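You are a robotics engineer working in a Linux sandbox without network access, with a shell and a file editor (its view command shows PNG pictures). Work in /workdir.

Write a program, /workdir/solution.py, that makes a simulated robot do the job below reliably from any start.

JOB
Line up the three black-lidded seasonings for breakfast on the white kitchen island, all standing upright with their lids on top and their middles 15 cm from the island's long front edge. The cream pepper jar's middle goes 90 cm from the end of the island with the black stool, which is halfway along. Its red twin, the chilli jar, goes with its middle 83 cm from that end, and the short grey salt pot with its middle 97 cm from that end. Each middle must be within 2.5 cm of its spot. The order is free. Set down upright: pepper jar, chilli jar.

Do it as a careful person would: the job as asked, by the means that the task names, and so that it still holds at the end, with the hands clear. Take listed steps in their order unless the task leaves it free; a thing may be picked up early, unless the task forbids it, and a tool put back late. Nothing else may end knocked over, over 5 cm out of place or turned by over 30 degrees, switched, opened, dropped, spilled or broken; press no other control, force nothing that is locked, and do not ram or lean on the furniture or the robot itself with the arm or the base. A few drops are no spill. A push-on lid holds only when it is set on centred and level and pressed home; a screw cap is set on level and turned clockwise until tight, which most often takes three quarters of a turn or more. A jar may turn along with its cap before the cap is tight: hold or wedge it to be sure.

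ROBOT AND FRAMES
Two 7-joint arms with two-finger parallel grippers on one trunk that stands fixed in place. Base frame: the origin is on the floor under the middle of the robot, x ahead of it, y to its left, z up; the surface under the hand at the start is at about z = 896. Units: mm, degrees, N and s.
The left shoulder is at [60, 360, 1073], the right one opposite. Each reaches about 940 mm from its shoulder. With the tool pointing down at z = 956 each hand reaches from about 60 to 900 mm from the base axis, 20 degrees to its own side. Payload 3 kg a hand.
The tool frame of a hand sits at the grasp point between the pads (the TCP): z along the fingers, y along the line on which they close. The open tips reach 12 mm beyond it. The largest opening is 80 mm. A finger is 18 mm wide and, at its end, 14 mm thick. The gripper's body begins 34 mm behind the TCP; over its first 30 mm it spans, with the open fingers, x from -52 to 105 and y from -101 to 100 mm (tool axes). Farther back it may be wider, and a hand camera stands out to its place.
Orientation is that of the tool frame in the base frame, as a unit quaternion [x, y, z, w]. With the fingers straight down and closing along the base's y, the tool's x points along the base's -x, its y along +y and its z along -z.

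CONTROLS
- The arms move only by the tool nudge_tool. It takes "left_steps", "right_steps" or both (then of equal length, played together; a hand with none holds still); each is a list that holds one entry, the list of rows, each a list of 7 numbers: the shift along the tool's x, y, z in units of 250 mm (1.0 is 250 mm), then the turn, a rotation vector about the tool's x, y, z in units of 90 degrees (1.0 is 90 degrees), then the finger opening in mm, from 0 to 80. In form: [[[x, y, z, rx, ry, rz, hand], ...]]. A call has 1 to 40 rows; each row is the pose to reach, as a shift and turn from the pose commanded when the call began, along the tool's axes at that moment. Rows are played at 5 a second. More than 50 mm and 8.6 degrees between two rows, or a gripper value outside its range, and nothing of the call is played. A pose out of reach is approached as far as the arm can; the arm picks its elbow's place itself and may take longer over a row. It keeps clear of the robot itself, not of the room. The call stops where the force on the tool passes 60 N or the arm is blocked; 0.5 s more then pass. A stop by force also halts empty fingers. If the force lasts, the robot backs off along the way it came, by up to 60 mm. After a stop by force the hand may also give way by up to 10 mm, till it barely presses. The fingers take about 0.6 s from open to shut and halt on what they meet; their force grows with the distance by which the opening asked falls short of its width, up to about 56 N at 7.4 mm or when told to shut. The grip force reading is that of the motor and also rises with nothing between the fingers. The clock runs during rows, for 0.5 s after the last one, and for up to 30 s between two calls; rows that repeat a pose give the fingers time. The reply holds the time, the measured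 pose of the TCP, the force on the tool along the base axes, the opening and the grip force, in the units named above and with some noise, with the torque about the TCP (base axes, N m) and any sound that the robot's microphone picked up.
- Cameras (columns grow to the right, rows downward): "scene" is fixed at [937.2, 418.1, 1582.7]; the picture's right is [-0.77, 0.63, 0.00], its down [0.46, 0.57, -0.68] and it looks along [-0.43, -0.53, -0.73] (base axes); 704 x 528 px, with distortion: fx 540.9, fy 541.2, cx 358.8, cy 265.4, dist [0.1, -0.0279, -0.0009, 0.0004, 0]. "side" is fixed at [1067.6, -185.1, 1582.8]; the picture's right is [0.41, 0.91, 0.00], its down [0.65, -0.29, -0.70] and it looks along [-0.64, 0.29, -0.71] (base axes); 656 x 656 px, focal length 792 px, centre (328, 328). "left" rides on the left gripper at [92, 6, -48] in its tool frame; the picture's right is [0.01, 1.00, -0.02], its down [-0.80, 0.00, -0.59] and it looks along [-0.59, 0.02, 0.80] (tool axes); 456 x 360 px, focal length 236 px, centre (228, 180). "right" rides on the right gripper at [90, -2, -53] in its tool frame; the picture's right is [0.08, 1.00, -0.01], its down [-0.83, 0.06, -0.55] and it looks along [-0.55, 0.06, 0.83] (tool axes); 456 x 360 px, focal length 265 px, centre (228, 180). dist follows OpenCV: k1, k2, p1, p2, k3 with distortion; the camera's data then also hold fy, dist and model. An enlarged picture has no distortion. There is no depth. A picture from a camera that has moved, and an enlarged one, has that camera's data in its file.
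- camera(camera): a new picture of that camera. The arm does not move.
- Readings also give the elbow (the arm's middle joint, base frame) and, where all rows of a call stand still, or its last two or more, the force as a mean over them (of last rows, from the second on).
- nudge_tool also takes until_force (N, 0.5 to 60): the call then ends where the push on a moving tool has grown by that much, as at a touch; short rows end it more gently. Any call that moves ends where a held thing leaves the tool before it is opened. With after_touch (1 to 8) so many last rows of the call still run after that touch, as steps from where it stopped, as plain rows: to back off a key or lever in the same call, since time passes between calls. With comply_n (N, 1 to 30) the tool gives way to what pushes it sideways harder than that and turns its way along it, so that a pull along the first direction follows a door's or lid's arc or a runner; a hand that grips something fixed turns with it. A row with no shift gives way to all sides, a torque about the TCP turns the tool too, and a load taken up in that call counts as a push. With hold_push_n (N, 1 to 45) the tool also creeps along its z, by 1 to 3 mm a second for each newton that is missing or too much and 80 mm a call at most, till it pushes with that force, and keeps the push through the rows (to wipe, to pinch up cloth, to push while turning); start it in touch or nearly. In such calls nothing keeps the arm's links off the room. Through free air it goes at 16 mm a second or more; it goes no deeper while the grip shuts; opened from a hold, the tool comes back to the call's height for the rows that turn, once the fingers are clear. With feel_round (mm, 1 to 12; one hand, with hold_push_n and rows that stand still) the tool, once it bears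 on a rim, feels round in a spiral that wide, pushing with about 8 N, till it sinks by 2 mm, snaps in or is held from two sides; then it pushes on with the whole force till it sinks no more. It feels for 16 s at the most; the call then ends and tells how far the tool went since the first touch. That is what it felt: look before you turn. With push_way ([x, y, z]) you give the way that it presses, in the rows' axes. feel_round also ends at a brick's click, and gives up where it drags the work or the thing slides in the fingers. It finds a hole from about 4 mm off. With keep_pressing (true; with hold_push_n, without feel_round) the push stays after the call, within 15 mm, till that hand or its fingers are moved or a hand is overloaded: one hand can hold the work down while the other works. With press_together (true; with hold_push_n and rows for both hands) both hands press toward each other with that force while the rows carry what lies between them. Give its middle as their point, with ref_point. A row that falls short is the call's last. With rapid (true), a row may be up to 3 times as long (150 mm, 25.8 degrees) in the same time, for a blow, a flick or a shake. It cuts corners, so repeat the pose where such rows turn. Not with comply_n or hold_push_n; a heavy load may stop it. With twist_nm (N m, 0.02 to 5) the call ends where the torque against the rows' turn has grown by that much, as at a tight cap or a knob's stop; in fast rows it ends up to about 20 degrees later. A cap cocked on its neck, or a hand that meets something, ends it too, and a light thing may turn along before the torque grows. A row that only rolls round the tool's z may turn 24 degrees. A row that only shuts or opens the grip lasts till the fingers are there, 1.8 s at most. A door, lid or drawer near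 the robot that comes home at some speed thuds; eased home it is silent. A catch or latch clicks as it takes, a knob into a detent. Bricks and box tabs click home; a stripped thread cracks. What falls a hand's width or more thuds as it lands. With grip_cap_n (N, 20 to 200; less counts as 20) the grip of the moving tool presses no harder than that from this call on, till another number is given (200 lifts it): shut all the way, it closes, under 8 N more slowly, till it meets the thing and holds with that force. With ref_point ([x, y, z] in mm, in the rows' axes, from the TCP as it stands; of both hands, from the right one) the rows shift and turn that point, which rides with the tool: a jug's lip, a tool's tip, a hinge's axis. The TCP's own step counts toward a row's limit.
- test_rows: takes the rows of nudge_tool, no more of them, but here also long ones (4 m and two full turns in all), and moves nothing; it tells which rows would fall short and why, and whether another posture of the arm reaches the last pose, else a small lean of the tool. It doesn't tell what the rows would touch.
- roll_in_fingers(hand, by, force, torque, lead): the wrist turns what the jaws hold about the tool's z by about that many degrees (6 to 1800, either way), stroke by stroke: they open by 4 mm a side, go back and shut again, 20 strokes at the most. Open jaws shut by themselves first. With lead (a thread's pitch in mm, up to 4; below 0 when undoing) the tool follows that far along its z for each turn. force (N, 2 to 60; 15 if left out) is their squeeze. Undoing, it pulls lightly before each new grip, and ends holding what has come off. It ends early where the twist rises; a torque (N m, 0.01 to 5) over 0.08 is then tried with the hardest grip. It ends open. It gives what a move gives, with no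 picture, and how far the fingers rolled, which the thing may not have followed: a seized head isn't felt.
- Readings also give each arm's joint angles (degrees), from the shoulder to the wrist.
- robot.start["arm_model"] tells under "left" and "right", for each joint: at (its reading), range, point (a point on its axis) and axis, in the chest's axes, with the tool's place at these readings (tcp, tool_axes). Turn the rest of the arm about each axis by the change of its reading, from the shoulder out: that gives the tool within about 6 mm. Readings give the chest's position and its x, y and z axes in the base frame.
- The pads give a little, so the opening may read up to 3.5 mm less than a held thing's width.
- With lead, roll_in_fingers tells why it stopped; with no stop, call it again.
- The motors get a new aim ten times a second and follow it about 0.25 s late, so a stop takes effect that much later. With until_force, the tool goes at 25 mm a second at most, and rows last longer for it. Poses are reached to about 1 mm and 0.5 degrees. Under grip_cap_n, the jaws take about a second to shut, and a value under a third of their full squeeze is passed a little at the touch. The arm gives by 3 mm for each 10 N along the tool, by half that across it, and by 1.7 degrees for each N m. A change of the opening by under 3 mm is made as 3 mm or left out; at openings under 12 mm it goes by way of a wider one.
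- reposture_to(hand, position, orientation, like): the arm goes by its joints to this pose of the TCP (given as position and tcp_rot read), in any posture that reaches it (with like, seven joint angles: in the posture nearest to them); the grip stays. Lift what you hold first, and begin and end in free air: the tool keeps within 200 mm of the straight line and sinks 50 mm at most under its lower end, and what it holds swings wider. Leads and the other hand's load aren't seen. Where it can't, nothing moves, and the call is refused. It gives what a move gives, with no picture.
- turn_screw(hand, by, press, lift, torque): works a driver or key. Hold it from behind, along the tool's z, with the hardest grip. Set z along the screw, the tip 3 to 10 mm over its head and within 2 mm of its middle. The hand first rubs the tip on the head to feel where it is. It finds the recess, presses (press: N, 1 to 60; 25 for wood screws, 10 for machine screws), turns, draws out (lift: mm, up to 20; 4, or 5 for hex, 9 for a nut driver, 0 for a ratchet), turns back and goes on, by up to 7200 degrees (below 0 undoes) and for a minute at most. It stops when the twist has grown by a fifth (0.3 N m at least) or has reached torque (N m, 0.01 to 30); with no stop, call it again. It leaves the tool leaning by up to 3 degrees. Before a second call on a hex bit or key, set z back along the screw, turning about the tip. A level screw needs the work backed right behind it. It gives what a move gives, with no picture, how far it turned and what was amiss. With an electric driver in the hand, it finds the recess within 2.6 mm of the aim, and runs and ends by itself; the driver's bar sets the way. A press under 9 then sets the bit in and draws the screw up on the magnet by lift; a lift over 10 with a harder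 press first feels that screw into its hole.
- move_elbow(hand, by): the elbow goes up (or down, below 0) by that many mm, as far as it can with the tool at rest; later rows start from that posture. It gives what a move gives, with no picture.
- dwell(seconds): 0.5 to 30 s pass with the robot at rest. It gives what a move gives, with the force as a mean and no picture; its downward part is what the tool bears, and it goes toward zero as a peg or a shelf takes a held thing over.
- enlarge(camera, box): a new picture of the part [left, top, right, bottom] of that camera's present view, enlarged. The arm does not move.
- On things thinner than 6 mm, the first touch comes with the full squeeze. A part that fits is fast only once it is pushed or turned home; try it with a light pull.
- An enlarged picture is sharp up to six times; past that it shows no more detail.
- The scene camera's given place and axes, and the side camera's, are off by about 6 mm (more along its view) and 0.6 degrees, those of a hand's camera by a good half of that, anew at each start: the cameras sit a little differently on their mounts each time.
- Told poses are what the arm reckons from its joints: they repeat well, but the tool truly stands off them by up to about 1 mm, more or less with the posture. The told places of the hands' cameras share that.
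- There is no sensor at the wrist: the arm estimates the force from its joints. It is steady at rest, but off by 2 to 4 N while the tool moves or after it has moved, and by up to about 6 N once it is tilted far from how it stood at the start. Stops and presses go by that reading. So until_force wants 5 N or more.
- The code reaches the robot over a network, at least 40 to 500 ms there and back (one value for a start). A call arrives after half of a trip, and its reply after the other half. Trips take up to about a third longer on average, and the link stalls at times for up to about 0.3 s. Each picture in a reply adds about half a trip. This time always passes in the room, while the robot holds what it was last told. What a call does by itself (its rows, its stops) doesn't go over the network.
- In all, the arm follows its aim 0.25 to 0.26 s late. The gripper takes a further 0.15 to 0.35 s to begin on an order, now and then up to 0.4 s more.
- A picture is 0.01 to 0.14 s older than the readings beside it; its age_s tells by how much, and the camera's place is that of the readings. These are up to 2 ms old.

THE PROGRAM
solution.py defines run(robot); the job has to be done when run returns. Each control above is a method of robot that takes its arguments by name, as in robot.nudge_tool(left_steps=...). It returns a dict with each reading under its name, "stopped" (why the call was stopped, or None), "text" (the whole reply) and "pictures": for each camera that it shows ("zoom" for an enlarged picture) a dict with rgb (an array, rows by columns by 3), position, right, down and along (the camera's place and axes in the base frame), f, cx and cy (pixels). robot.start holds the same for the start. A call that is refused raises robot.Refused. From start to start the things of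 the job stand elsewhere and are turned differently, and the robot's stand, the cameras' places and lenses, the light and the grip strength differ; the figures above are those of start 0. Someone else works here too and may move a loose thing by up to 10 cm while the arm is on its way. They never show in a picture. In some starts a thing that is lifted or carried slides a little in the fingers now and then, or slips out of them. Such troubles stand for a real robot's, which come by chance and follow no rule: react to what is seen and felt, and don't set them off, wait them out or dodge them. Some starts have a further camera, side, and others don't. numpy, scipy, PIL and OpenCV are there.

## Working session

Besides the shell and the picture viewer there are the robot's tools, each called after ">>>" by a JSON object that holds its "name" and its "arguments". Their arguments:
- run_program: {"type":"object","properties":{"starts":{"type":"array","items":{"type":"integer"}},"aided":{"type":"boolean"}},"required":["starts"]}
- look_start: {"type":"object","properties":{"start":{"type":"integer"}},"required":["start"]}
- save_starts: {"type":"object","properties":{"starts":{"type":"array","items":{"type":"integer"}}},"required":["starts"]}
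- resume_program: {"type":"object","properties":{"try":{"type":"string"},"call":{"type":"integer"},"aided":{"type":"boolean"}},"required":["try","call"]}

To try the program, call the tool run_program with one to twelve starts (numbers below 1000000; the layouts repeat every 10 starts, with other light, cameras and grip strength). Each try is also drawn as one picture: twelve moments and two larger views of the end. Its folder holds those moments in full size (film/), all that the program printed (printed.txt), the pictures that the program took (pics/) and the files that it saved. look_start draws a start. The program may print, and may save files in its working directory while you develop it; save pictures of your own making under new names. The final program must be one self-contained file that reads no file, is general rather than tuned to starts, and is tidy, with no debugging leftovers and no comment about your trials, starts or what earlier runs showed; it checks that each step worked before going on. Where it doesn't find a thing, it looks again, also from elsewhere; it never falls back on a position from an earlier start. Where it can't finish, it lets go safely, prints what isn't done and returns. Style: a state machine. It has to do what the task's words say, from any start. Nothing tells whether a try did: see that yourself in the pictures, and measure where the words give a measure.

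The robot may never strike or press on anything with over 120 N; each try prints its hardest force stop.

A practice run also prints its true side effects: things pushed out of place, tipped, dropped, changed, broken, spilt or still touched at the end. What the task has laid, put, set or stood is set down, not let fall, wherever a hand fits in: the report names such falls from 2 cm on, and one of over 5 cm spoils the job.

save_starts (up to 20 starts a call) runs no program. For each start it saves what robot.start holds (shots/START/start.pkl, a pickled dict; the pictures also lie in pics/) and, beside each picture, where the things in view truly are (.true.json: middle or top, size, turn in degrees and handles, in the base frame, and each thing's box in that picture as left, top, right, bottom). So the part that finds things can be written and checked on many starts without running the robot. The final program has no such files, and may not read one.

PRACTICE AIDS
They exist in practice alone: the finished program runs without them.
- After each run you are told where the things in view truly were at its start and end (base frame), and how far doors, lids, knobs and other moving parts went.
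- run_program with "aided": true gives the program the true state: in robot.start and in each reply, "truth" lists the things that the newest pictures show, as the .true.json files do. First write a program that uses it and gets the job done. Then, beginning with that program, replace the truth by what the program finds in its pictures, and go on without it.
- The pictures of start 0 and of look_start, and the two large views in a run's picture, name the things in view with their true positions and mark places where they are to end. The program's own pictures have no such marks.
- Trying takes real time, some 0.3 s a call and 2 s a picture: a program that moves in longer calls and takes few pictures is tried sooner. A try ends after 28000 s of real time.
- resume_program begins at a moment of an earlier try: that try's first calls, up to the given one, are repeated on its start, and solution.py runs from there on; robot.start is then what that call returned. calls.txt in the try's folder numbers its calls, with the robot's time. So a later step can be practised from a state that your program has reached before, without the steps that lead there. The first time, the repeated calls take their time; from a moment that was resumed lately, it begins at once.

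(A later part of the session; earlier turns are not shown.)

```bash
cd /workdir && cat src/50_arm.py src/60_plan.py
```

```text
# ---------------------------------------------------------------------------------- the robot

# A pose is x, y, z of the TCP, then yaw, pitch and roll. With no turn the fingers point down and the
# camera is on the robot's side; pitch leans the fingers away from the camera, and keeps the jaws level.
FINGERS_DOWN = np.diag([-1.0, 1.0, -1.0])
LEFT_SHOULDER = np.array([60.0, 360.0, 1073.0])
WRIST_BEHIND, WRIST_ASIDE = 207.0, 88.0
ARM_STRETCH = (300.0, 706.0)
WRIST_TWIST = (-190.0, 100.0)
LINK_RADIUS = 62.0


def block(xs, ys, zs):
    """Points that fill a box given by its three ranges."""
    ticks = [np.linspace(low, high, int(np.ceil((high - low) / 22)) + 1) for low, high in (xs, ys, zs)]
    return np.array(list(product(*ticks)))


HAND_BODY = np.vstack([
    block((-21, 21), (-101, 101), (-34, -34)),     # underside of the palm
    block((-28, -28), (-103, 103), (-66, -66)),    # its two long sides
    block((28, 28), (-103, 103), (-66, -66)),
    block((-22, 22), (-103, 103), (-104, -104)),   # its back
    block((-54, -32), (-21, 21), (-78, -34)),      # block on the palm
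    block((78, 120), (-21, 21), (-78, -34)),       # camera
    block((34, 78), (0, 0), (-66, -66)),           # camera's stalk
    block((-78, -34), (-78, -34), (-104, -104)),   # housing on the flange
])


def hand_points(opening):
    """Points on the hand, in the tool frame."""
    finger = np.vstack([block((-9, 9), (0, 14), (-8, 12)), block((-10, 10), (26, 26), (-22, -22))])
    finger[:, 1] += opening / 2
    return np.vstack([HAND_BODY, finger, finger * [1, -1, 1]])


def tool_axes(poses):
    return Rotation.from_euler("ZYX", poses[..., 3:] * [1, -1, 1], degrees=True).as_matrix() @ FINGERS_DOWN


def for_side(side, left_pose):
    """A pose of the left hand, mirrored if it is for the right one."""
    sign = SIDES[side]
    return np.array(left_pose, float) * [1, sign, 1, sign, 1, sign]


def shifted(poses, shift):
    return np.concatenate([poses[..., :3] + shift, poses[..., 3:]], axis=-1)


def backed_off(poses, distance):
    return shifted(poses, -distance * tool_axes(poses)[..., 2])


def shoulder(side):
    return LEFT_SHOULDER * [1, SIDES[side], 1]


def arm_posture(side, poses):
    """For each pose: centres of balls that cover wrist and forearm, the stretch, and the twist."""
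    along = tool_axes(poses)[..., 2]
    behind = poses[..., :3] - WRIST_BEHIND * along
    homeward = (shoulder(side) - behind) * [1, 1, 0]
    wrist = behind + WRIST_ASIDE * unit(homeward - (homeward * along).sum(axis=-1, keepdims=True) * along)
    forearm = unit(shoulder(side) + 120 * UP - wrist)
    balls = [behind + 55 * along, behind, *(wrist + length * forearm for length in (0, 90, 180, 270))]
    reach = wrist - shoulder(side)
    return np.stack(balls, axis=-2), np.linalg.norm(reach, axis=-1), SIDES[side] * (poses[..., 3] - bearing(reach))


def steps_between(start, goal, length, angle):
    change = goal - start
    return max(1, int(np.ceil(max(np.linalg.norm(change[:3]) / length, abs(change[3:]).sum() / angle))))


def subdivided(corners, length, angle):
    """The poses along straight moves through these corners, in steps no larger than given."""
    return np.vstack([np.linspace(start, goal, steps_between(start, goal, length, angle) + 1)[1:]
                      for start, goal in zip(corners, corners[1:])])


class Interrupted(Exception):
    """A move did not get where it should."""


class Hands:
    """Moves the two hands and reads their sensors."""

    ROWS_PER_CALL = 20
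    TURN_PER_ROW = 7.5

    def __init__(self, robot):
        self.robot = robot
        self.reading = robot.start
        self.opening = dict.fromkeys(SIDES, WIDE_OPEN)
        self.mounts = dict.fromkeys(SIDES, np.zeros(6))

    def frame(self, side):
        return (np.array(self.reading[f"{side}_position"], float),
                Rotation.from_quat(self.reading[f"{side}_tcp_rot"]).as_matrix())

    def pose(self, side):
        position, axes = self.frame(side)
        yaw, pitch, roll = Rotation.from_matrix(axes @ FINGERS_DOWN).as_euler("ZYX", degrees=True)
        middle_yaw = bearing(position - shoulder(side)) + SIDES[side] * np.mean(WRIST_TWIST)
        return np.r_[position, middle_yaw + (yaw - middle_yaw + 180) % 360 - 180, -pitch, roll]

    def width(self, side):
        return self.reading[f"{side}_gripper_width"]

    def holds(self, side, jar):
        return self.opening[side] == 0 and 2 * jar.lid_radius - 5 < self.width(side) < 2 * jar.radius + 3 \
            and self.reading[f"{side}_finger_force"] > 10

    def look(self, side):
        picture = self.robot.camera(camera=side)["pictures"][side]
        view = View(side, picture, *self.frame(side), self.width(side))
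        view.correct(self.mounts[side])
        return view

    def _steps(self, side, poses):
        position, axes = self.frame(side)
        turns = Rotation.from_matrix(axes.T @ tool_axes(poses)).as_rotvec(degrees=True)
        rows = np.c_[(poses[:, :3] - position) @ axes / 250, turns / 90, np.full(len(poses), self.opening[side])]
        return {f"{side}_steps": [rows.tolist()]}

    def _play(self, paths, **options):
        """Play one row for each pose of the hands' equally long paths. Gives why it stopped, if it did."""
        for first in range(0, max(map(len, paths.values())), self.ROWS_PER_CALL):
            for side, poses in paths.items():
                options.update(self._steps(side, poses[first:first + self.ROWS_PER_CALL]))
            self.reading = self.robot.nudge_tool(**options)
            if self.reading["stopped"]:
                return self.reading["stopped"]
        return None

    def _play_to_the_end(self, paths):
        stopped = self._play(paths)
        short = any(np.linalg.norm(self.frame(side)[0] - poses[-1, :3]) > 12 for side, poses in paths.items())
        if stopped or short:
            raise Interrupted(stopped or "a hand fell short")

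    def can_follow(self, side, corners):
        reply = self.robot.test_rows(**self._steps(side, np.array(corners)))
        return "would fall short" not in reply["text"]

    def follow(self, side, corners, row_length=35.0):
        """Move one hand through these poses, pausing at each so that no corner is cut."""
        corners = [self.pose(side), *np.repeat(corners, 2, axis=0)]
        self._play_to_the_end({side: subdivided(corners, row_length, self.TURN_PER_ROW)})

    def move_both(self, left_pose):
        """Move the left hand to a pose, and the right one to its mirror image."""
        ends = {side: (self.pose(side), for_side(side, left_pose)) for side in SIDES}
        count = max(steps_between(*pair, 40.0, self.TURN_PER_ROW) for pair in ends.values())
        self._play_to_the_end({side: np.vstack([np.linspace(start, goal, count + 1)[1:], goal])
                               for side, (start, goal) in ends.items()})

    def feel_towards(self, side, goal, force, row_length):
        """Move slowly towards a pose. Gives whether a touch ended the move."""
        path = subdivided([self.pose(side), goal], row_length, self.TURN_PER_ROW)
        return bool(self._play({side: path}, until_force=force))

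    def set_opening(self, side, opening):
        self.opening[side] = opening
        self._play({side: np.tile(self.pose(side), (3, 1))})


# ------------------------------------------------------------------------------------ planning

GRIP_BELOW_TOP = 13.0
HOVER = 110.0
CARRY_HEIGHTS = (25.0, 45.0, 125.0, 240.0)
PITCHES = (0, 10, 20, 30, 40, 50, -10, -20, -30, -40, -50, -70)
TIGHT, ROOMY = 5.0, 28.0
FLAT = 12.0


def grip_point(jar):
    return jar.below_top(GRIP_BELOW_TOP)


def opening_for(jar):
    return min(WIDE_OPEN, 2 * jar.radius + 24)


def in_tool_frame(jar, pose):
    axes = tool_axes(pose)
    return replace(jar, top=(jar.top - pose[:3]) @ axes, axis=jar.axis @ axes)


def in_base_frame(jar, pose):
    axes = tool_axes(pose)
    return replace(jar, top=pose[:3] + axes @ jar.top, axis=axes @ jar.axis)


def all_but(name, jars):
    return tuple(jar for other, jar in jars.items() if other != name)


class Scene:
    """The island with all that stands on it, except for the seasonings."""

    def __init__(self, island, heights, jars):
        self.island = island
        for jar in jars:
            heights = heights * (jar.distance(grid_at(jar.middle[2])) > 16)
        heights = heights * without_specks(heights > FLAT, 4)
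        self.things = filled_columns(heights, island)
        levels = np.arange(0, LEVELS[-1] + 80, CELL)
        empty = (levels > heights[..., None]) | (heights[..., None] == 0)
        self.field = ndimage.distance_transform_edt(empty, sampling=CELL).astype(np.float32)
        self.heights = heights #DEV

    def distance(self, points, jars):
        """How far points are from the mapped things and from these jars."""
        cells = np.rint((points - np.r_[GRID_ORIGIN, self.island.z]) / CELL).astype(np.int32)
        flat = np.ravel_multi_index(np.moveaxis(cells, -1, 0), self.field.shape, mode="clip")
        return np.min([self.field.ravel()[flat], *(jar.distance(points) for jar in jars)], axis=0)

    def room(self, side, poses, body, jars):
        """For each pose, the free space round the arm and the tool's points; below 0 if it can't be."""
        points = poses[:, None, :3] + body @ tool_axes(poses).transpose(0, 2, 1)
        balls, stretch, twist = arm_posture(side, poses)
        possible = ((ARM_STRETCH[0] < stretch) & (stretch < ARM_STRETCH[1])
                    & (WRIST_TWIST[0] < twist) & (twist < WRIST_TWIST[1]) & (SIDES[side] * poses[:, 1] > -280))
        room = np.inf
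        for part, radius in ((points, 0), (balls, LINK_RADIUS)):
            room = np.minimum(room, self.distance(part, jars).min(axis=1) - radius)
            too_low = (part[..., 2] < self.island.z + radius + 6) & (self.island.depth(part) > -radius - 12)
            possible &= ~too_low.any(axis=1)
        return np.where(possible, room, -1.0)

    def route(self, side, start, goal, body, jars, carrying):
        """Corners of a way from one pose to another, and its least room. The straight way is bent by
        a random search till it is roomy. A carried jar stays at its height, and over the worktop."""
        wanted = ROOMY if carrying else 2 * ROOMY

        def least_room(way):
            return self.room(side, subdivided(way, 6.0, 3.0), body, jars).min()

        def costs(ways):
            poses = np.linspace(ways[:, :-1], ways[:, 1:], 12, axis=2)
            room = self.room(side, poses.reshape(-1, 6), body, jars).reshape(poses.shape[:3])
            toll = 1 + 40 * np.maximum(1 - room / wanted, 0) ** 2 + 300 * (room < TIGHT)
            if carrying:
                toll += 40 * np.maximum(1 - self.island.margin(poses[..., :3]) / 70, 0) ** 2
            lengths = np.linalg.norm(np.diff(ways, axis=1), axis=2)
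            return ((lengths + lengths ** 2 / 300) * toll.mean(axis=2)).sum(axis=1)

        if least_room([start, goal]) >= min(wanted, *self.room(side, np.array([start, goal]), body, jars)) - 2:
            return [start, goal], least_room([start, goal])
        chance = np.random.default_rng(0)
        spread = np.array([90, 70, 0 if carrying else 70, 40, 0 if carrying else 10, 0])
        best = np.linspace(start, goal, 5)[None]
        for scale in np.geomspace(1.0, 0.1, 9):
            ways = best[chance.integers(len(best), size=90)]
            ways[:, 1:-1] += scale * spread * (chance.normal(size=(90, 3, 6)) + chance.normal(size=(90, 1, 6))) / 1.4
            ways = np.concatenate([best, ways])
            best = ways[np.argsort(costs(ways))[:5]]
        return list(best[0]), least_room(best[0])

    def shows_change(self, view, jars, hidden):
        """Whether a view shows something dark or coloured on the worktop's front that wasn't there."""
        known = covered_by(view, self.things, 12) | ~view.visible
        for points in (*hidden, *(jar.surface() for jar in jars)):
            known |= cv2.dilate(view.silhouette(points), disc(10)) > 0
        rows, columns = np.nonzero(without_specks(((view.value < 0.38) | (view.tint > 0.35)) & ~known, 40))
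        rays = view.rays(np.c_[columns, rows])
        points = meet_level(view.position, rays, self.island.z)
        on_front = (self.island.margin(points) > 20) & (self.island.depth(points) < 380) & (rays[:, 2] < -0.4)
        area = ((view.project(points[on_front])[1] / view.focal) ** 2).sum()
        if area>50: print('   change area',round(area)) #DEV
        return area > 600


@dataclass
class Transfer:
    """One pick and place: the jar as it is to end, the hand, and its poses at both ends."""
    name: str
    target: Jar
    side: str
    pick: np.ndarray
    place: np.ndarray
    merit: float
    way: list = None


class Planner:
    """Chooses the next transfer. `awkward` holds grips (name, side, pose) that are not to be repeated."""

    def __init__(self, scene, spots, awkward):
        self.scene, self.spots, self.awkward = scene, spots, awkward
        self.known_grips, self.goals = {}, {}

    def misplaced(self, jars, tolerance=WELL_PLACED):
        return [name for name, jar in jars.items()
                if not jar.upright or np.linalg.norm((jar.middle - self.spots[name])[:2]) > tolerance]

    def goal(self, name, jar):
        return self.goals.setdefault(name, jar.placed(self.spots[name]))

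    def grips(self, jar, others):
        """Poses that hold a jar, with their room and effort, by hand and by pitch against the jar."""
        if (jar, others) in self.known_grips:
            return self.known_grips[jar, others]
        if jar.upright:
            turns = [(yaw, 0) for yaw in self.scene.island.turn + np.arange(-225, 226, 15)]
        else:
            turns = [(bearing(jar.axis) + 180 * half, 90 if half % 2 else -90) for half in range(-2, 3)]
        choices = list(product(turns, PITCHES))
        poses = np.array([[*grip_point(jar), yaw, pitch, 0] for (yaw, _), pitch in choices])
        body, grips = hand_points(opening_for(jar)), {}
        for side in SIDES:
            room = self.scene.room(side, poses, body, others)
            usable = np.flatnonzero(room >= TIGHT)
            for distance in np.linspace(0, HOVER, 5)[1:] if len(usable) else ():
                farther = self.scene.room(side, backed_off(poses[usable], distance), body, others)
                room[usable] = np.minimum(room[usable], farther)
            _, stretch, twist = arm_posture(side, poses)
            effort = (0.08 * abs(poses[:, 4] - 4) + 0.015 * abs(twist) + 0.04 * np.maximum(stretch - 660, 0)
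                      - 0.1 * np.minimum(room, 2 * ROOMY))
            for index in np.flatnonzero(room >= TIGHT):
                (_, jar_pitch), pitch = choices[index]
                grips.setdefault((side, pitch - jar_pitch), []).append((poses[index], room[index], effort[index]))
        self.known_grips[jar, others] = grips
        return grips

    def is_awkward(self, name, side, pose):
        return any((name, side) == (other, hand) and np.linalg.norm(pose - tried) < 25
                   for other, hand, tried in self.awkward)

    def transfers(self, name, target, jars):
        """The best transfer of a jar to a target for each hand and pitch, best first."""
        others = all_but(name, jars)
        picks, places = self.grips(jars[name], others), self.grips(target, others)
        transfers = []
        for side, pitch in sorted(picks.keys() & places.keys()):
            options = []
            for pick, pick_room, pick_effort in picks[side, pitch]:
                pick_effort += 25 * self.is_awkward(name, side, pick)
                for place, room, effort in places[side, pitch]:
                    merit = min(pick_room, room, ROOMY) - pick_effort - effort - 0.01 * abs(pick[3] - place[3])
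                    options.append(Transfer(name, target, side, pick, place, merit))
            transfers.append(max(options, key=lambda option: option.merit))
        return sorted(transfers, key=lambda transfer: -transfer.merit)

    def trouble_ahead(self, jars):
        """How hard it is to take the misplaced jars straight to their spots, in the best order."""
        def trouble(order):
            standing, total = dict(jars), 0.0
            for name in order:
                goal = self.goal(name, jars[name])
                transfers = self.transfers(name, goal, standing)
                if transfers:
                    standing[name] = goal
                total += self.trouble_of(transfers[0]) if transfers else 500
            return total
        return min(map(trouble, permutations(self.misplaced(jars))))

    @staticmethod
    def trouble_of(transfer):
        return 30 + max(ROOMY + 12 - transfer.merit, 0) ** 2 / 20

    def parking_places(self, name, jars):
        """Ways to put a jar down for a while, at free places away from the three spots."""
        island, jar = self.scene.island, jars[name]
        middle = self.spots["pepper jar"] @ island.leftward
        places = [island.point(depth, middle + along) for depth in (60, 140, 220) for along in range(-480, 481, 60)]
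        others = all_but(name, jars) + tuple(self.goal(other, jars[other]) for other in jars if other != name)
        room = self.scene.distance(np.array(places), others)
        merit = np.minimum(room, 130) - 0.1 * np.linalg.norm(np.array(places) - jar.middle, axis=1)
        places = [places[index] for index in np.argsort(-merit)[:6] if room[index] > 70]
        targets = [jar.placed(place) for place in places]
        if not jar.upright:
            targets += [jar.placed(place, -island.inward) for place in places if island.depth(place) > 100]
        return targets

    def ranked_moves(self, jars):
        """Lists of transfers for each move that brings the job nearer its end, best move first."""
        def rated(moves):
            for name, target in moves:
                transfers = self.transfers(name, target, jars)
                ahead = self.trouble_ahead({**jars, name: target}) if transfers else np.inf
                if ahead < now - 10:
                    yield self.trouble_of(transfers[0]) + ahead, transfers

        misplaced, now = self.misplaced(jars), self.trouble_ahead(jars)
        moves = [(name, self.goal(name, jars[name])) for name in misplaced]
        if now > 45 * len(misplaced) + 30:
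            moves += [(name, target) for name in jars for target in self.parking_places(name, jars)]
        return [transfers for _, transfers in sorted(rated(moves), key=lambda move: move[0])]

    def proposals(self, jars):
        """Transfers with a clear way for the carried jar, those that keep it low first."""
        moves = self.ranked_moves(jars)[:3]
        for lift, transfers in product(CARRY_HEIGHTS, moves):
            for transfer in transfers[:3]:
                if transfer.merit < transfers[0].merit - 8:
                    break
                way = self.carrying_way(transfer, jars, lift)
                if way:
                    yield replace(transfer, way=way)

    def carrying_way(self, transfer, jars, lift):
        """Corners of a way from above the pick to just above the place, carrying at this height."""
        jar, others = jars[transfer.name], all_but(transfer.name, jars)
        body = np.vstack([hand_points(2 * jar.lid_radius), in_tool_frame(jar, transfer.pick).surface()])
        level = max(transfer.pick[2], transfer.place[2]) + CARRY_HEIGHTS[0]
        low = [shifted(pose, (level - pose[2]) * UP) for pose in (transfer.pick, transfer.place)]
        high = [shifted(pose, (lift - CARRY_HEIGHTS[0]) * UP) for pose in low]
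        corners, _ = self.scene.route(transfer.side, *high, body, others, carrying=True)
        way = [low[0], *corners, shifted(transfer.place, CARRY_HEIGHTS[0] * UP)]
        room = self.scene.room(transfer.side, subdivided(way, 6.0, 3.0), body, others)
        print('   way',transfer.name,transfer.side,lift,len(corners),np.round([room[0],room.min(),room[-1]])) #DEV
        return way if room.min() >= max(TIGHT, min(ROOMY / 2, room[0] - 3, room[-1] - 3)) else None
```

```bash
cd /workdir && cat src/70_job.py dev/build.sh dev/harness.py dev/load.py dev/t5.py
```

```text
# --------------------------------------------------------------------------- the state machine

# Poses of the left hand, high above all that stands on the island; the right hand mirrors them.
HIGH = 1300.0
SURVEY_POSES = [(x, y, HIGH, *turn) for x, y, *turn in (
    (540, 200, 0, -10, 0), (540, 480, 0, -10, 0), (540, 720, 25, 0, 0), (650, 680, 90, 0, -15),
    (780, 440, 90, 0, -28), (720, 280, 90, -10, -15), (690, 180, 45, 0, -14), (700, 600, -90, -10, 15),
    (720, 380, -90, 0, 15), (780, 260, -120, -14, 24), (770, 520, -160, -25, 4), (770, 180, -180, -25, 0))]
LOOK_POSES = [(x, y, HIGH, *turn) for x, y, *turn in (
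    (540, 480, 0, -10, 0), (710, 430, -70, 0, 15), (690, 180, 20, 6, -8), (540, 200, 0, -10, 0))]
REST_POSE = (450, 520, HIGH, -50, 0, 0)
SURVEY_SHIFTS = ((0, 0, 0), (-45, 50, -10), (-90, 20, 25))

MAX_SURVEYS, MAX_TRANSFERS, MAX_ALARMS, MAX_MISHAPS = 8, 18, 4, 16


class State(Enum):
    SURVEY = auto()
    LOOK = auto()
    CHOOSE = auto()
    APPROACH = auto()
    GRASP = auto()
    CARRY = auto()
    TURN_BACK = auto()
    SET_DOWN = auto()
    RELEASE = auto()
    RECOVER = auto()
    GIVE_UP = auto()
    DONE = auto()


class Job:
    """Each state is the method of its name, which returns the next state."""

    def __init__(self, robot):
        self.hands = Hands(robot)
        self.failures = (Interrupted, robot.Refused)
        self.island = self.spots = self.scene = None
        self.jars = {}          # as last seen
        self.unseen = set(FROM_STOOL_END)
        self.seen_in = None     # the state whose pictures show all as it stands now
        self.transfer = None
        self.held = None        # the jar in the hand, in the tool frame
        self.trail = []         # poses through which it has been carried
        self.awkward = []
        self.surveys = self.transfers = self.alarms = self.mishaps = 0

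    def run(self):
        state = State.SURVEY
        while state is not State.DONE:
            print('STATE',state.name,self.hands.reading['t']) #DEV
            try:
                state = getattr(self, state.name.lower())()
            except self.failures as failure:
                print(f"{state.name} was interrupted: {failure}")
                self.mishaps += 1
                if state is State.GIVE_UP:
                    break
                state = State.RECOVER if self.mishaps < MAX_MISHAPS else State.GIVE_UP
        self.report()

    # The states.

    def survey(self):
        """Look over the whole island: its edges, the stool, the seasonings and all else on it."""
        if self.surveys == MAX_SURVEYS:
            return State.GIVE_UP
        shift = SURVEY_SHIFTS[self.surveys % len(SURVEY_SHIFTS)]
        self.surveys += 1
        views = self.views_from(shifted(np.array(SURVEY_POSES), shift))
        if not (self.spots or self.measure_spots(views)) or not self.update_jars(views):
            return State.SURVEY
        self.scene = Scene(self.island, map_heights(views, self.island), self.jars.values())
        self.seen_in = State.SURVEY
        return State.CHOOSE

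    def look(self):
        """Find the seasonings anew from above, and check that nothing else has changed."""
        views = self.views_from(LOOK_POSES)
        if not self.update_jars(views) or self.alarmed_by(views):
            return State.SURVEY
        self.seen_in = State.LOOK
        return State.CHOOSE

    def choose(self):
        """End if all three are seen in place; otherwise plan the next transfer."""
        planner = Planner(self.scene, self.spots, self.awkward)
        if not planner.misplaced(self.jars):
            return State.DONE if self.seen_in else State.LOOK
        if self.transfers == MAX_TRANSFERS:
            return State.GIVE_UP
        self.transfer = next(planner.proposals(self.jars), None)
        if self.transfer is None:
            print("No clear way to move a seasoning: looking again.")
            return State.SURVEY
        t=self.transfer; print('   plan',t.name,t.side,np.round(t.pick),np.round(t.place),round(t.merit,1)) #DEV
        self.transfers += 1
        self.seen_in = None
        return State.APPROACH

    def approach(self):
        """Take the other hand out of the way, and this one above the jar."""
        side, pick = self.transfer.side, self.transfer.pick
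        self.travel(self.other_side(), for_side(self.other_side(), REST_POSE))
        self.travel(side, backed_off(pick, HOVER))
        self.hands.set_opening(side, opening_for(self.transfer.target))
        if not self.hands.can_follow(side, [pick, *self.transfer.way, self.transfer.place]):
            self.avoid_this_grip()
            return State.CHOOSE
        return State.GRASP

    def grasp(self):
        """Go down round the lid in stages, finding it anew after each, and shut the fingers."""
        name, side = self.transfer.name, self.transfer.side
        for distance in (45.0, 0.0, None):
            view = self.hands.look(side)
            jar = confirm_jar(view, self.jars[name])
            if jar is None or self.alarmed_by([view]):
                print(f"The {name} or something near it is not as last seen.")
                self.avoid_this_grip()
                return State.RECOVER
            if distance is not None:
                self.jars[name] = jar
                self.transfer.pick = np.r_[grip_point(jar), self.transfer.pick[3:]]
                if self.hands.feel_towards(side, backed_off(self.transfer.pick, distance), 10, 5.0):
                    self.avoid_this_grip()
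                    raise Interrupted(f"the hand touched something on its way to the {name}")
        self.hands.set_opening(side, 0)
        if not self.hands.holds(side, self.jars[name]):
            self.avoid_this_grip()
            raise Interrupted(f"the fingers did not shut on the {name}")
        self.transfer.pick = self.hands.pose(side)
        self.held, self.trail = in_tool_frame(self.jars[name], self.transfer.pick), []
        return State.CARRY

    def carry(self):
        """Lift the jar and carry it in short legs, checking the grip and the way after each."""
        side = self.transfer.side
        for pose in subdivided([self.hands.pose(side), *self.transfer.way], 200.0, 100.0):
            if np.linalg.norm(pose - self.hands.pose(side)) < 4:
                continue
            self.hands.follow(side, [pose], row_length=18.0 if self.trail else 8.0)
            self.trail.append(pose)
            if not self.hands.holds(side, self.held):
                raise Interrupted(f"the {self.transfer.name} left the fingers")
            self.jars[self.transfer.name] = in_base_frame(self.held, self.hands.pose(side))
            if self.alarmed_by([self.hands.look(each) for each in SIDES]):
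                return State.TURN_BACK
        return State.SET_DOWN

    def turn_back(self):
        """Go back along the way to the nearest place where the held jar can be set down."""
        transfer, others = self.transfer, all_but(self.transfer.name, self.jars)
        body = hand_points(opening_for(self.held))
        while self.trail:
            pose = self.trail.pop()
            self.hands.follow(transfer.side, [pose], row_length=12.0)
            below = np.r_[pose[:2], transfer.pick[2], pose[3:]]
            retreat = np.linspace(below, backed_off(below, HOVER), 5)
            if (np.linalg.norm(below[:2] - transfer.place[:2]) > 60 and abs(pose[4] - transfer.pick[4]) < 3
                    and self.scene.room(transfer.side, retreat, body, others).min() > ROOMY / 2
                    and self.scene.distance(in_base_frame(self.held, below).surface(), others).min() > ROOMY / 2):
                transfer.place = below
                return State.SET_DOWN
        transfer.place = transfer.pick
        return State.SET_DOWN

    def set_down(self):
        """Lower the jar till it is felt to stand, at the height where the worktop should be."""
        side, place = self.transfer.side, self.transfer.place
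        previous = np.inf
        for _ in range(5):
            touched = self.hands.feel_towards(side, shifted(place, -10 * UP), 6, 2.0)
            if not self.hands.holds(side, self.held):
                raise Interrupted(f"the {self.transfer.name} left the fingers")
            above = self.hands.pose(side)[2] - place[2]
            print('   touch',touched,round(above,1)) #DEV
            if not touched:
                raise Interrupted(f"the {self.transfer.name} did not meet the worktop")
            if above < 3 or previous - above < 1.5:
                return State.RELEASE
            previous = above
        raise Interrupted(f"the {self.transfer.name} did not come to rest")

    def release(self):
        """Open, draw the hand back, and see that the jar stays where it was put."""
        name, side = self.transfer.name, self.transfer.side
        pose = self.hands.pose(side)
        put = in_base_frame(self.held, pose)
        axis = UP if put.upright else heading(bearing(put.axis))
        self.jars[name] = put.placed(np.r_[put.middle[:2], self.island.z], axis)
        self.open_hand(side, opening_for(put))
        self.hands.follow(side, [backed_off(pose, HOVER)], row_length=14.0)
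        jar = confirm_jar(self.hands.look(side), self.jars[name])
        if jar is None:
            return State.LOOK
        self.jars[name] = jar
        return State.CHOOSE

    def recover(self):
        """After a mishap: set down what is still held, or free the hand, and look again."""
        self.seen_in = None
        if self.transfer:
            side = self.transfer.side
            if self.held and self.hands.holds(side, self.held):
                return State.TURN_BACK
            self.open_hand(side, opening_for(self.transfer.target))
            self.back_off(side)
        return State.LOOK if self.scene else State.SURVEY

    def give_up(self):
        """Set down what is held, and take both hands clear."""
        if self.held:
            side, pose = self.transfer.side, self.hands.pose(self.transfer.side)
            if self.hands.holds(side, self.held):
                self.hands.feel_towards(side, np.r_[pose[:2], self.transfer.pick[2] - 5, pose[3:]], 6, 2.0)
            self.open_hand(side, opening_for(self.held))
            self.back_off(side)
        for side in SIDES:
            self.travel(side, for_side(side, REST_POSE))
        return State.DONE

    # What the states share.

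    def other_side(self):
        return next(side for side in SIDES if side != self.transfer.side)

    def avoid_this_grip(self):
        self.awkward.append((self.transfer.name, self.transfer.side, self.transfer.pick))

    def open_hand(self, side, opening):
        for _ in range(3):
            self.hands.set_opening(side, opening)
            if self.hands.width(side) > opening - 5:
                self.held = None
                return
        raise Interrupted("the fingers did not open")

    def back_off(self, side):
        """Draw a hand that is down among the things back along its fingers."""
        pose = self.hands.pose(side)
        if pose[2] < self.island.z + 140:
            self.hands.follow(side, [backed_off(pose, 80.0)], row_length=12.0)

    def travel(self, side, goal):
        """Move an empty hand to a pose, round whatever is known to be in the way."""
        corners = [self.hands.pose(side), goal]
        if np.linalg.norm(goal - corners[0]) < 5:
            return
        if self.scene:
            body = hand_points(self.hands.width(side))
            corners, room = self.scene.route(side, *corners, body, self.jars.values(), carrying=False)
            print('   travel',side,len(corners),round(room)) #DEV
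        self.hands.follow(side, corners[1:])

    def views_from(self, left_poses):
        """Raise the hands, and take both hands' pictures from each of these poses."""
        for side in SIDES:
            pose = self.hands.pose(side)
            if pose[2] < HIGH - 40:
                straight_up = shifted(pose, min(HIGH - 50 - pose[2], 120) * UP)
                self.travel(side, for_side(side, left_poses[0]) if self.scene else straight_up)
        views = []
        for pose in left_poses:
            self.hands.move_both(pose)
            views += [self.hands.look(side) for side in SIDES]
        return views

    def measure_spots(self, views):
        """Calibrate the cameras, then work out the three spots from the island and the stool."""
        self.hands.mounts = calibrate_mounts(views)
        for view in views:
            view.correct(self.hands.mounts[view.side])
        self.island = measure_island(views)
        stool = self.island and find_stool_end(views, self.island)
        if not stool:
            print("The island's edges or the stool were not found.")
            return False
        self.spots = {name: self.island.point(FROM_FRONT_EDGE, self.island.ends[stool] - SIDES[stool] * distance)
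                      for name, distance in FROM_STOOL_END.items()}
        return True

    def update_jars(self, views):
        found = find_jars(views, self.island, self.jars)
        self.jars.update(found)
        self.unseen = FROM_STOOL_END.keys() - found.keys()
        if self.unseen:
            print("Not found:", ", ".join(sorted(self.unseen)))
        return not self.unseen

    def alarmed_by(self, views):
        """Whether the views show that something on the worktop has been moved."""
        if self.alarms == MAX_ALARMS:
            return False
        for view in views:
            other = next(side for side in SIDES if side != view.side)
            pose = self.hands.pose(other)
            balls = arm_posture(other, pose)[0][:, None] + 90 * np.array(list(product((-1, 1), repeat=3)))
            arm = [pose[:3] + hand_points(WIDE_OPEN) @ tool_axes(pose).T, *balls] if pose[2] < HIGH - 40 else []
            if self.scene.shows_change(view, self.jars.values(), arm):
                print("Something on the worktop has been moved.")
                self.alarms += 1
                return True
        return False

    def report(self):
        for name in FROM_STOOL_END:
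            if not self.spots or name in self.unseen:
                print(f"NOT DONE: the {name} or its spot was not found.")
                continue
            jar = self.jars[name]
            off = np.linalg.norm((jar.middle - self.spots[name])[:2])
            verdict = "NOT DONE" if not jar.upright or off > TOLERANCE else "Done" if self.seen_in else "Unchecked"
            print(f"{verdict}: the {name} {'stands' if jar.upright else 'lies'} {off:.0f} mm from its spot.")


def run(robot):
    Job(robot).run()
#!/bin/bash
# build.sh dev [prelude] | final
cd /workdir
if [ "$1" = final ]; then cat src/*.py | grep -v '#DEV' > solution.py
else cat src/*.py > solution.py; if [ -n "$2" ]; then sed "/#PRELUDE/r $2" dev/harness.py >> solution.py; else cat dev/harness.py >> solution.py; fi; fi
python3 -m py_compile solution.py && wc -l solution.py

# ---- development harness
import sys as _sys, pickle as _pk, time as _time
class _Spy:
    def __init__(s,r): s.r=r; s.start=r.start; s.Refused=r.Refused; s.last=r.start; s.log=[]; s.truth={}; s.n=0; s.tr(r.start)
    def tr(s,r):
        for t in r.get('truth',[]):
            o=s.truth.get(t['name'])
            if o and t['name']!='egg' and 'tilt' in t and 'tilt' in o and (np.linalg.norm(np.array(o['centre'])-t['centre'])>3 or abs(o['tilt']-t['tilt'])>3):
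                held=s.job.held and s.job.transfer.name in t['name']
                if not held or t['tilt']>3: print('   TRUTH moved',t['name'],o['centre'],t['centre'],t['tilt'],'held' if held else '','call',s.n)
            s.truth[t['name']]=t
    def nudge_tool(s,**k):
        s.n+=1; s.last=r=s.r.nudge_tool(**k)
        extra=[l for l in r['text'].split('\n') if not l.startswith(('left','right','chest','t:')) and 'as was asked' not in l]
        if extra: print('   call',s.n,extra)
        s.tr(r); return r
    def test_rows(s,**k):
        s.n+=1; r=s.r.test_rows(**k)
        if 'short' in r['text']: print('   test',r['text'])
        return r
    def camera(s,camera):
        s.n+=1; r=s.r.camera(camera=camera); s.tr(r)
        s.log.append(dict(tag=s.n,cam=camera,pic=r['pictures'][camera],read={k:v for k,v in s.last.items() if k not in('pictures','truth')},truth=dict(s.truth))); return r
    def __getattr__(s,n): return getattr(s.r,n)
def _prelude(job,spy): pass
#PRELUDE
def run(robot):
    _sys.stdout=open('out.txt','w',buffering=1); np.set_printoptions(suppress=True,linewidth=200)
    spy=_Spy(robot); spy.job=job=Job(spy); t0=_time.time()
    try:
        job=_prelude(job,spy) or job; spy.job=job
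        job.run()
    finally:
        print('real',round(_time.time()-t0),'cpu',round(_time.process_time()),'spots',job.spots and np.round(list(job.spots.values()),1).tolist())
        _pk.dump(spy.log,open('log.pkl','wb'))
        if job.scene: _pk.dump(dict(heights=job.scene.heights,island=job.island.__dict__,mounts=job.hands.mounts,jars={n:j.__dict__ for n,j in job.jars.items()}),open('state.pkl','wb'))
import pickle,glob,sys,time,os,numpy as np,cv2
sys.path.insert(0,'/workdir/dev')
from mont import mont
src=''.join(open(f).read() for f in sorted(glob.glob('/workdir/src/*.py')))
open('/workdir/dev/sol.py','w').write(src)
from sol import *
import sol
ALL=sorted(int(os.path.basename(f)[:-4]) for f in glob.glob('/workdir/data/*.pkl'))
def mk(l):
    r=l['read'];c=l['cam']
    v=View(c,l['pic'],np.array(r[c+'_position']),Rotation.from_quat(r[c+'_tcp_rot']).as_matrix(),r[c+'_gripper_width']); v.tag=l['tag']; v.truth=l.get('truth'); return v
def load(s,n=20,recal=False):
    L=pickle.load(open(f'/workdir/data/{s}.pkl','rb')); V=[mk(l) for l in L[:n]]
    f=f'/workdir/data/{s}.cal'
    if recal or not os.path.exists(f):
        m=calibrate_mounts(V[:20])
        for v in V: v.correct(m[v.side])
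        pickle.dump((m,measure_island(V[:20]).__dict__),open(f,'wb'))
    m,isl=pickle.load(open(f,'rb'))
    for v in V: v.correct(m[v.side])
    return V,Island(**isl),L[19]['truth']
from load import *
np.set_printoptions(suppress=True,linewidth=200)
def setup(s):
    f=f'/workdir/data/{s}.scn'
    if not os.path.exists(f):
        V,I,T=load(s); J=find_jars(V,I,{}); pickle.dump((I.__dict__,{n:j.__dict__ for n,j in J.items()},map_heights(V,I),T),open(f,'wb'))
    I,J,H,T=pickle.load(open(f,'rb')); I=Island(**I); J={n:Jar(**j) for n,j in J.items()}
    spots={n:I.point(150,I.ends['left']-d) for n,d in FROM_STOOL_END.items()}
    return Scene(I,H,J.values()),J,spots,T
if __name__=='__main__':
  for s in map(int,sys.argv[1:]):
    S,J,spots,T=setup(s); print('START',s,len(J))
    for k in range(7):
        P=Planner(S,spots,[]); t0=time.time()
        if not P.misplaced(J): break
        t=next(P.proposals(J),None)
        if not t: print('NO PLAN'); break
        print('     ',t.pick[:5].astype(int),t.place[:5].astype(int),round(t.merit,1),'%.1fs'%(time.time()-t0)); J[t.name]=t.target
```

```bash
cd /workdir && dev/build.sh dev && ls runs | tail -3 && nproc
```

```text
1352 solution.py
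006_start3
006_start5
006_start8
2
```

>>> {"name": "run_program", "arguments": {"starts": [20,24], "aided": true}}

```text
start 20: the program ran to its end; ended at 244 s after 157 calls; force stops 0; side effects: none; picture: runs/007_start20/film.png
truly, at the start (base frame, mm): white pepper jar middle [606.0, -83.0, 941.0], turned 87.0 degrees; island front top [690.0, 18.0, 896.0], turned -178.0 degrees; chilli jar middle [631.0, -208.0, 941.0], turned -67.0 degrees; salt pot middle [704.0, 195.0, 916.0], turned 41.0 degrees; water jug middle [969.0, -361.0, 1001.0], turned -70.0 degrees; drinking glass middle [918.0, -86.0, 951.0], turned -178.0 degrees; teaspoon middle [887.0, 299.0, 904.0], turned 129.0 degrees; used capsule bowl middle [905.0, 112.0, 922.0], turned 155.0 degrees
truly, at the end (base frame, mm): white pepper jar middle [716.0, 21.0, 941.0], turned 117.0 degrees; island front top [690.0, 18.0, 896.0], turned -178.0 degrees; chilli jar middle [713.0, 90.0, 941.0], turned -66.0 degrees; salt pot middle [718.0, -49.0, 916.0], turned -140.0 degrees
truly, parts that move: pour key slides from 0 (shut) to 2 (open) mm: -0 at the start, -0 to -0 on the way, -0 at the end; boil key slides from 0 (shut) to 2 (open) mm: -0 at the start, -0 to -0 on the way, -0 at the end; sealing collar slides from 0 (shut) to 34 (open) mm: 0 at the start, 0 to 0 on the way, 0 at the end; capsule lid turns from 0 (shut) to 105 (open) degrees: -0 at the start, -0 to -0 on the way, -0 at the end

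start 24: the program ran to its end; ended at 221 s after 166 calls; force stops 0; side effects: none; picture: runs/007_start24/film.png
truly, at the start (base frame, mm): white pepper jar middle [728.0, -154.0, 941.0], turned 151.0 degrees; island front top [689.0, 5.0, 896.0], turned -179.0 degrees; chilli jar middle [771.0, -382.0, 941.0], turned 85.0 degrees; salt pot middle [620.0, 445.0, 915.0], turned -79.0 degrees; tea cup middle [818.0, 369.0, 931.0], turned -157.0 degrees; teaspoon middle [886.0, 291.0, 902.0], turned -118.0 degrees; lid middle [1017.0, 305.0, 1096.0], turned -148.0 degrees
truly, at the end (base frame, mm): white pepper jar middle [714.0, 6.0, 941.0], turned 152.0 degrees; island front top [689.0, 5.0, 896.0], turned -179.0 degrees; chilli jar middle [712.0, 76.0, 941.0], turned 114.0 degrees; salt pot middle [714.0, -67.0, 915.0], turned -155.0 degrees
truly, parts that move: boil key slides from 0 (shut) to 2 (open) mm: -0 at the start, -0 to -0 on the way, -0 at the end; pour key slides from 0 (shut) to 2 (open) mm: -0 at the start, -0 to -0 on the way, -0 at the end; capsule lid turns from 0 (shut) to 105 (open) degrees: -0 at the start, -0 to -0 on the way, -0 at the end; sealing collar slides from 0 (shut) to 34 (open) mm: 0 at the start, 0 to 0 on the way, 0 at the end; egg steamer start key slides from 0 (shut) to 2 (open) mm: -0 at the start, -0 to -0 on the way, -0 at the end
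```

```bash
cd /workdir && cat runs/007_start20/out.txt | cut -c1-200; echo ======; cat runs/007_start24/out.txt | cut -c1-200
```

```text
STATE SURVEY 0.0
STATE CHOOSE 46.7
   way salt pot left 25.0 2 [82. 31. 31.]
   plan salt pot left [705. 196. 922. -13. -10.   0.] [ 718.  -50.  922. -193.  -10.    0.] 29.9
STATE APPROACH 46.7
   travel right 2 100
   travel left 2 84
STATE GRASP 68.4
   confirm share 1.00 black 1.00 [-0.6 -0.7  0. ]
   confirm share 1.00 black 1.00 [-0.6 -0.2  0. ]
   confirm share 1.00 black 1.00 [-0.   0.5  0. ]
STATE CARRY 78.5
STATE SET_DOWN 89.2
   touch True -0.1
STATE RELEASE 94.1
   confirm share 1.00 black 1.00 [-0.3  0.1  0. ]
STATE CHOOSE 98.5
   way chilli jar right 25.0 5 [47. 24. 79.]
   plan chilli jar right [ 631. -207.  971.   77.   10.    0.] [714.  90. 971.  17.  10.   0.] 34.7
STATE APPROACH 98.5
   travel left 2 57
   travel right 2 80
STATE GRASP 111.5
   confirm share 1.00 black 1.00 [ 0.5 -0.6  0. ]
   TRUTH moved chilli jar [631.0, -208.0, 941.0] [624.0, -298.0, 941.0] 0  call 71
   confirm share 0.00 black 0.00 [0. 0. 0.]
The chilli jar or something near it is not as last seen.
STATE RECOVER 115.8
STATE LOOK 120.0
   travel right 2 91
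STATE CHOOSE 138.9
   way chilli jar right 25.0 5 [71. 25. 79.]
   plan chilli jar right [ 624. -297.  971.   17.   10.    0.] [714.  90. 971.  17.  10.   0.] 37.1
STATE APPROACH 138.9
   travel left 2 293
   travel right 2 85
STATE GRASP 148.7
   confirm share 1.00 black 1.00 [ 0.  -1.2  0. ]
   confirm share 1.00 black 1.00 [-0.1 -0.1  0. ]
   confirm share 0.96 black 1.00 [-2.2 -0.6  0. ]
STATE CARRY 158.5
STATE SET_DOWN 174.2
   touch True 0.2
STATE RELEASE 179.1
   confirm share 1.00 black 1.00 [ 0.3 -0.8  0. ]
STATE CHOOSE 183.5
   way pepper jar right 25.0 5 [ 8.  8. 19.]
   plan pepper jar right [607. -83. 971.  17.   0.   0.] [716.  20. 971.  47.   0.   0.] 9.0
STATE APPROACH 183.5
   travel right 2 26
STATE GRASP 190.5
   confirm share 0.91 black 1.00 [-0.4 -1.3  0. ]
   confirm share 0.82 black 1.00 [-0.5 -0.3  0. ]
   confirm share 1.00 black 1.00 [-0.7 -0.3  0. ]
STATE CARRY 200.1
STATE SET_DOWN 213.6
   touch True 0.9
STATE RELEASE 218.4
   confirm share 1.00 black 1.00 [ 1.4 -0.5  0. ]
STATE CHOOSE 222.8
STATE LOOK 222.8
   travel right 2 84
STATE CHOOSE 243.0
Done: the salt pot stands 2 mm from its spot.
Done: the chilli jar stands 0 mm from its spot.
Done: the pepper jar stands 1 mm from its spot.
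real 384 cpu 17 spots [[717.7, -49.6, 896.9], [713.8, 90.3, 896.9], [715.7, 20.4, 896.9]]
======
STATE SURVEY 0.0
STATE CHOOSE 38.2
   way salt pot left 25.0 2 [125.  31.  31.]
   plan salt pot left [618. 446. 923.   1.  20.   0.] [714. -64. 923. -74.  20.   0.] 32.4
STATE APPROACH 38.2
   travel right 2 108
   travel left 2 82
STATE GRASP 60.4
   confirm share 1.00 black 1.00 [-0.4  0.4  0. ]
   confirm share 1.00 black 1.00 [ 0.2 -0.2  0. ]
   confirm share 0.77 black 1.00 [-3.7  0.7  0. ]
STATE CARRY 68.8
   change area 154
   change area 105
STATE SET_DOWN 80.1
   touch True -0.3
STATE RELEASE 84.4
   confirm share 0.97 black 1.00 [-0.4 -0.5  0. ]
STATE CHOOSE 88.4
   way chilli jar right 25.0 5 [76. 28. 90.]
   plan chilli jar right [ 770. -382.  972.   31.   10.    0.] [711.  76. 972.  31.  10.   0.] 37.4
STATE APPROACH 88.4
   travel left 2 85
   travel right 2 71
STATE GRASP 100.9
   confirm share 1.00 black 0.70 [ 0.1 -0.   0. ]
   confirm share 1.00 black 1.00 [0.3 0.4 0. ]
   confirm share 1.00 black 1.00 [-1.  -0.4  0. ]
STATE CARRY 109.0
   call 81 ['stopped in row 7 (right hand): the held thing left the tool; the commanded pose is now the measured one']
CARRY was interrupted: stopped in row 7 (right hand): the held thing left the tool; the commanded pose is now the measured one
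STATE RECOVER 113.6
STATE LOOK 117.6
   travel right 2 82
STATE CHOOSE 133.3
   way chilli jar right 25.0 5 [73. 27. 92.]
   plan chilli jar right [ 694. -329.  972.    1.   10.    0.] [711.  76. 972.  31.  10.   0.] 37.6
STATE APPROACH 133.3
   travel left 2 287
   travel right 2 85
STATE GRASP 142.9
   confirm share 1.00 black 0.84 [0.  0.3 0. ]
   confirm share 1.00 black 1.00 [ 0.4 -0.2  0. ]
   confirm share 1.00 black 1.00 [-1.   0.2  0. ]
STATE CARRY 151.2
STATE SET_DOWN 163.0
   touch True 0.5
STATE RELEASE 167.4
   confirm share 1.00 black 0.80 [-0.8  0.1  0. ]
STATE CHOOSE 171.4
   way pepper jar right 25.0 5 [37. 22. 22.]
   plan pepper jar right [ 728. -154.  973.   76.   10.    0.] [713.   6. 973.  76.  10.   0.] 33.4
STATE APPROACH 171.4
   travel right 2 61
STATE GRASP 176.1
   confirm share 0.82 black 1.00 [ 0.1 -0.9  0. ]
   confirm share 0.88 black 1.00 [0.2 0.7 0. ]
   confirm share 1.00 black 1.00 [-0.4 -1.   0. ]
STATE CARRY 184.4
STATE SET_DOWN 195.2
   touch True 0.1
STATE RELEASE 199.3
   confirm share 1.00 black 1.00 [ 1.  -0.2  0. ]
STATE CHOOSE 203.3
STATE LOOK 203.3
   travel right 2 81
STATE CHOOSE 220.5
Done: the salt pot stands 3 mm from its spot.
Done: the chilli jar stands 0 mm from its spot.
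Done: the pepper jar stands 1 mm from its spot.
real 352 cpu 17 spots [[714.1, -64.2, 896.2], [711.4, 75.8, 896.2], [712.8, 5.8, 896.2]]
```

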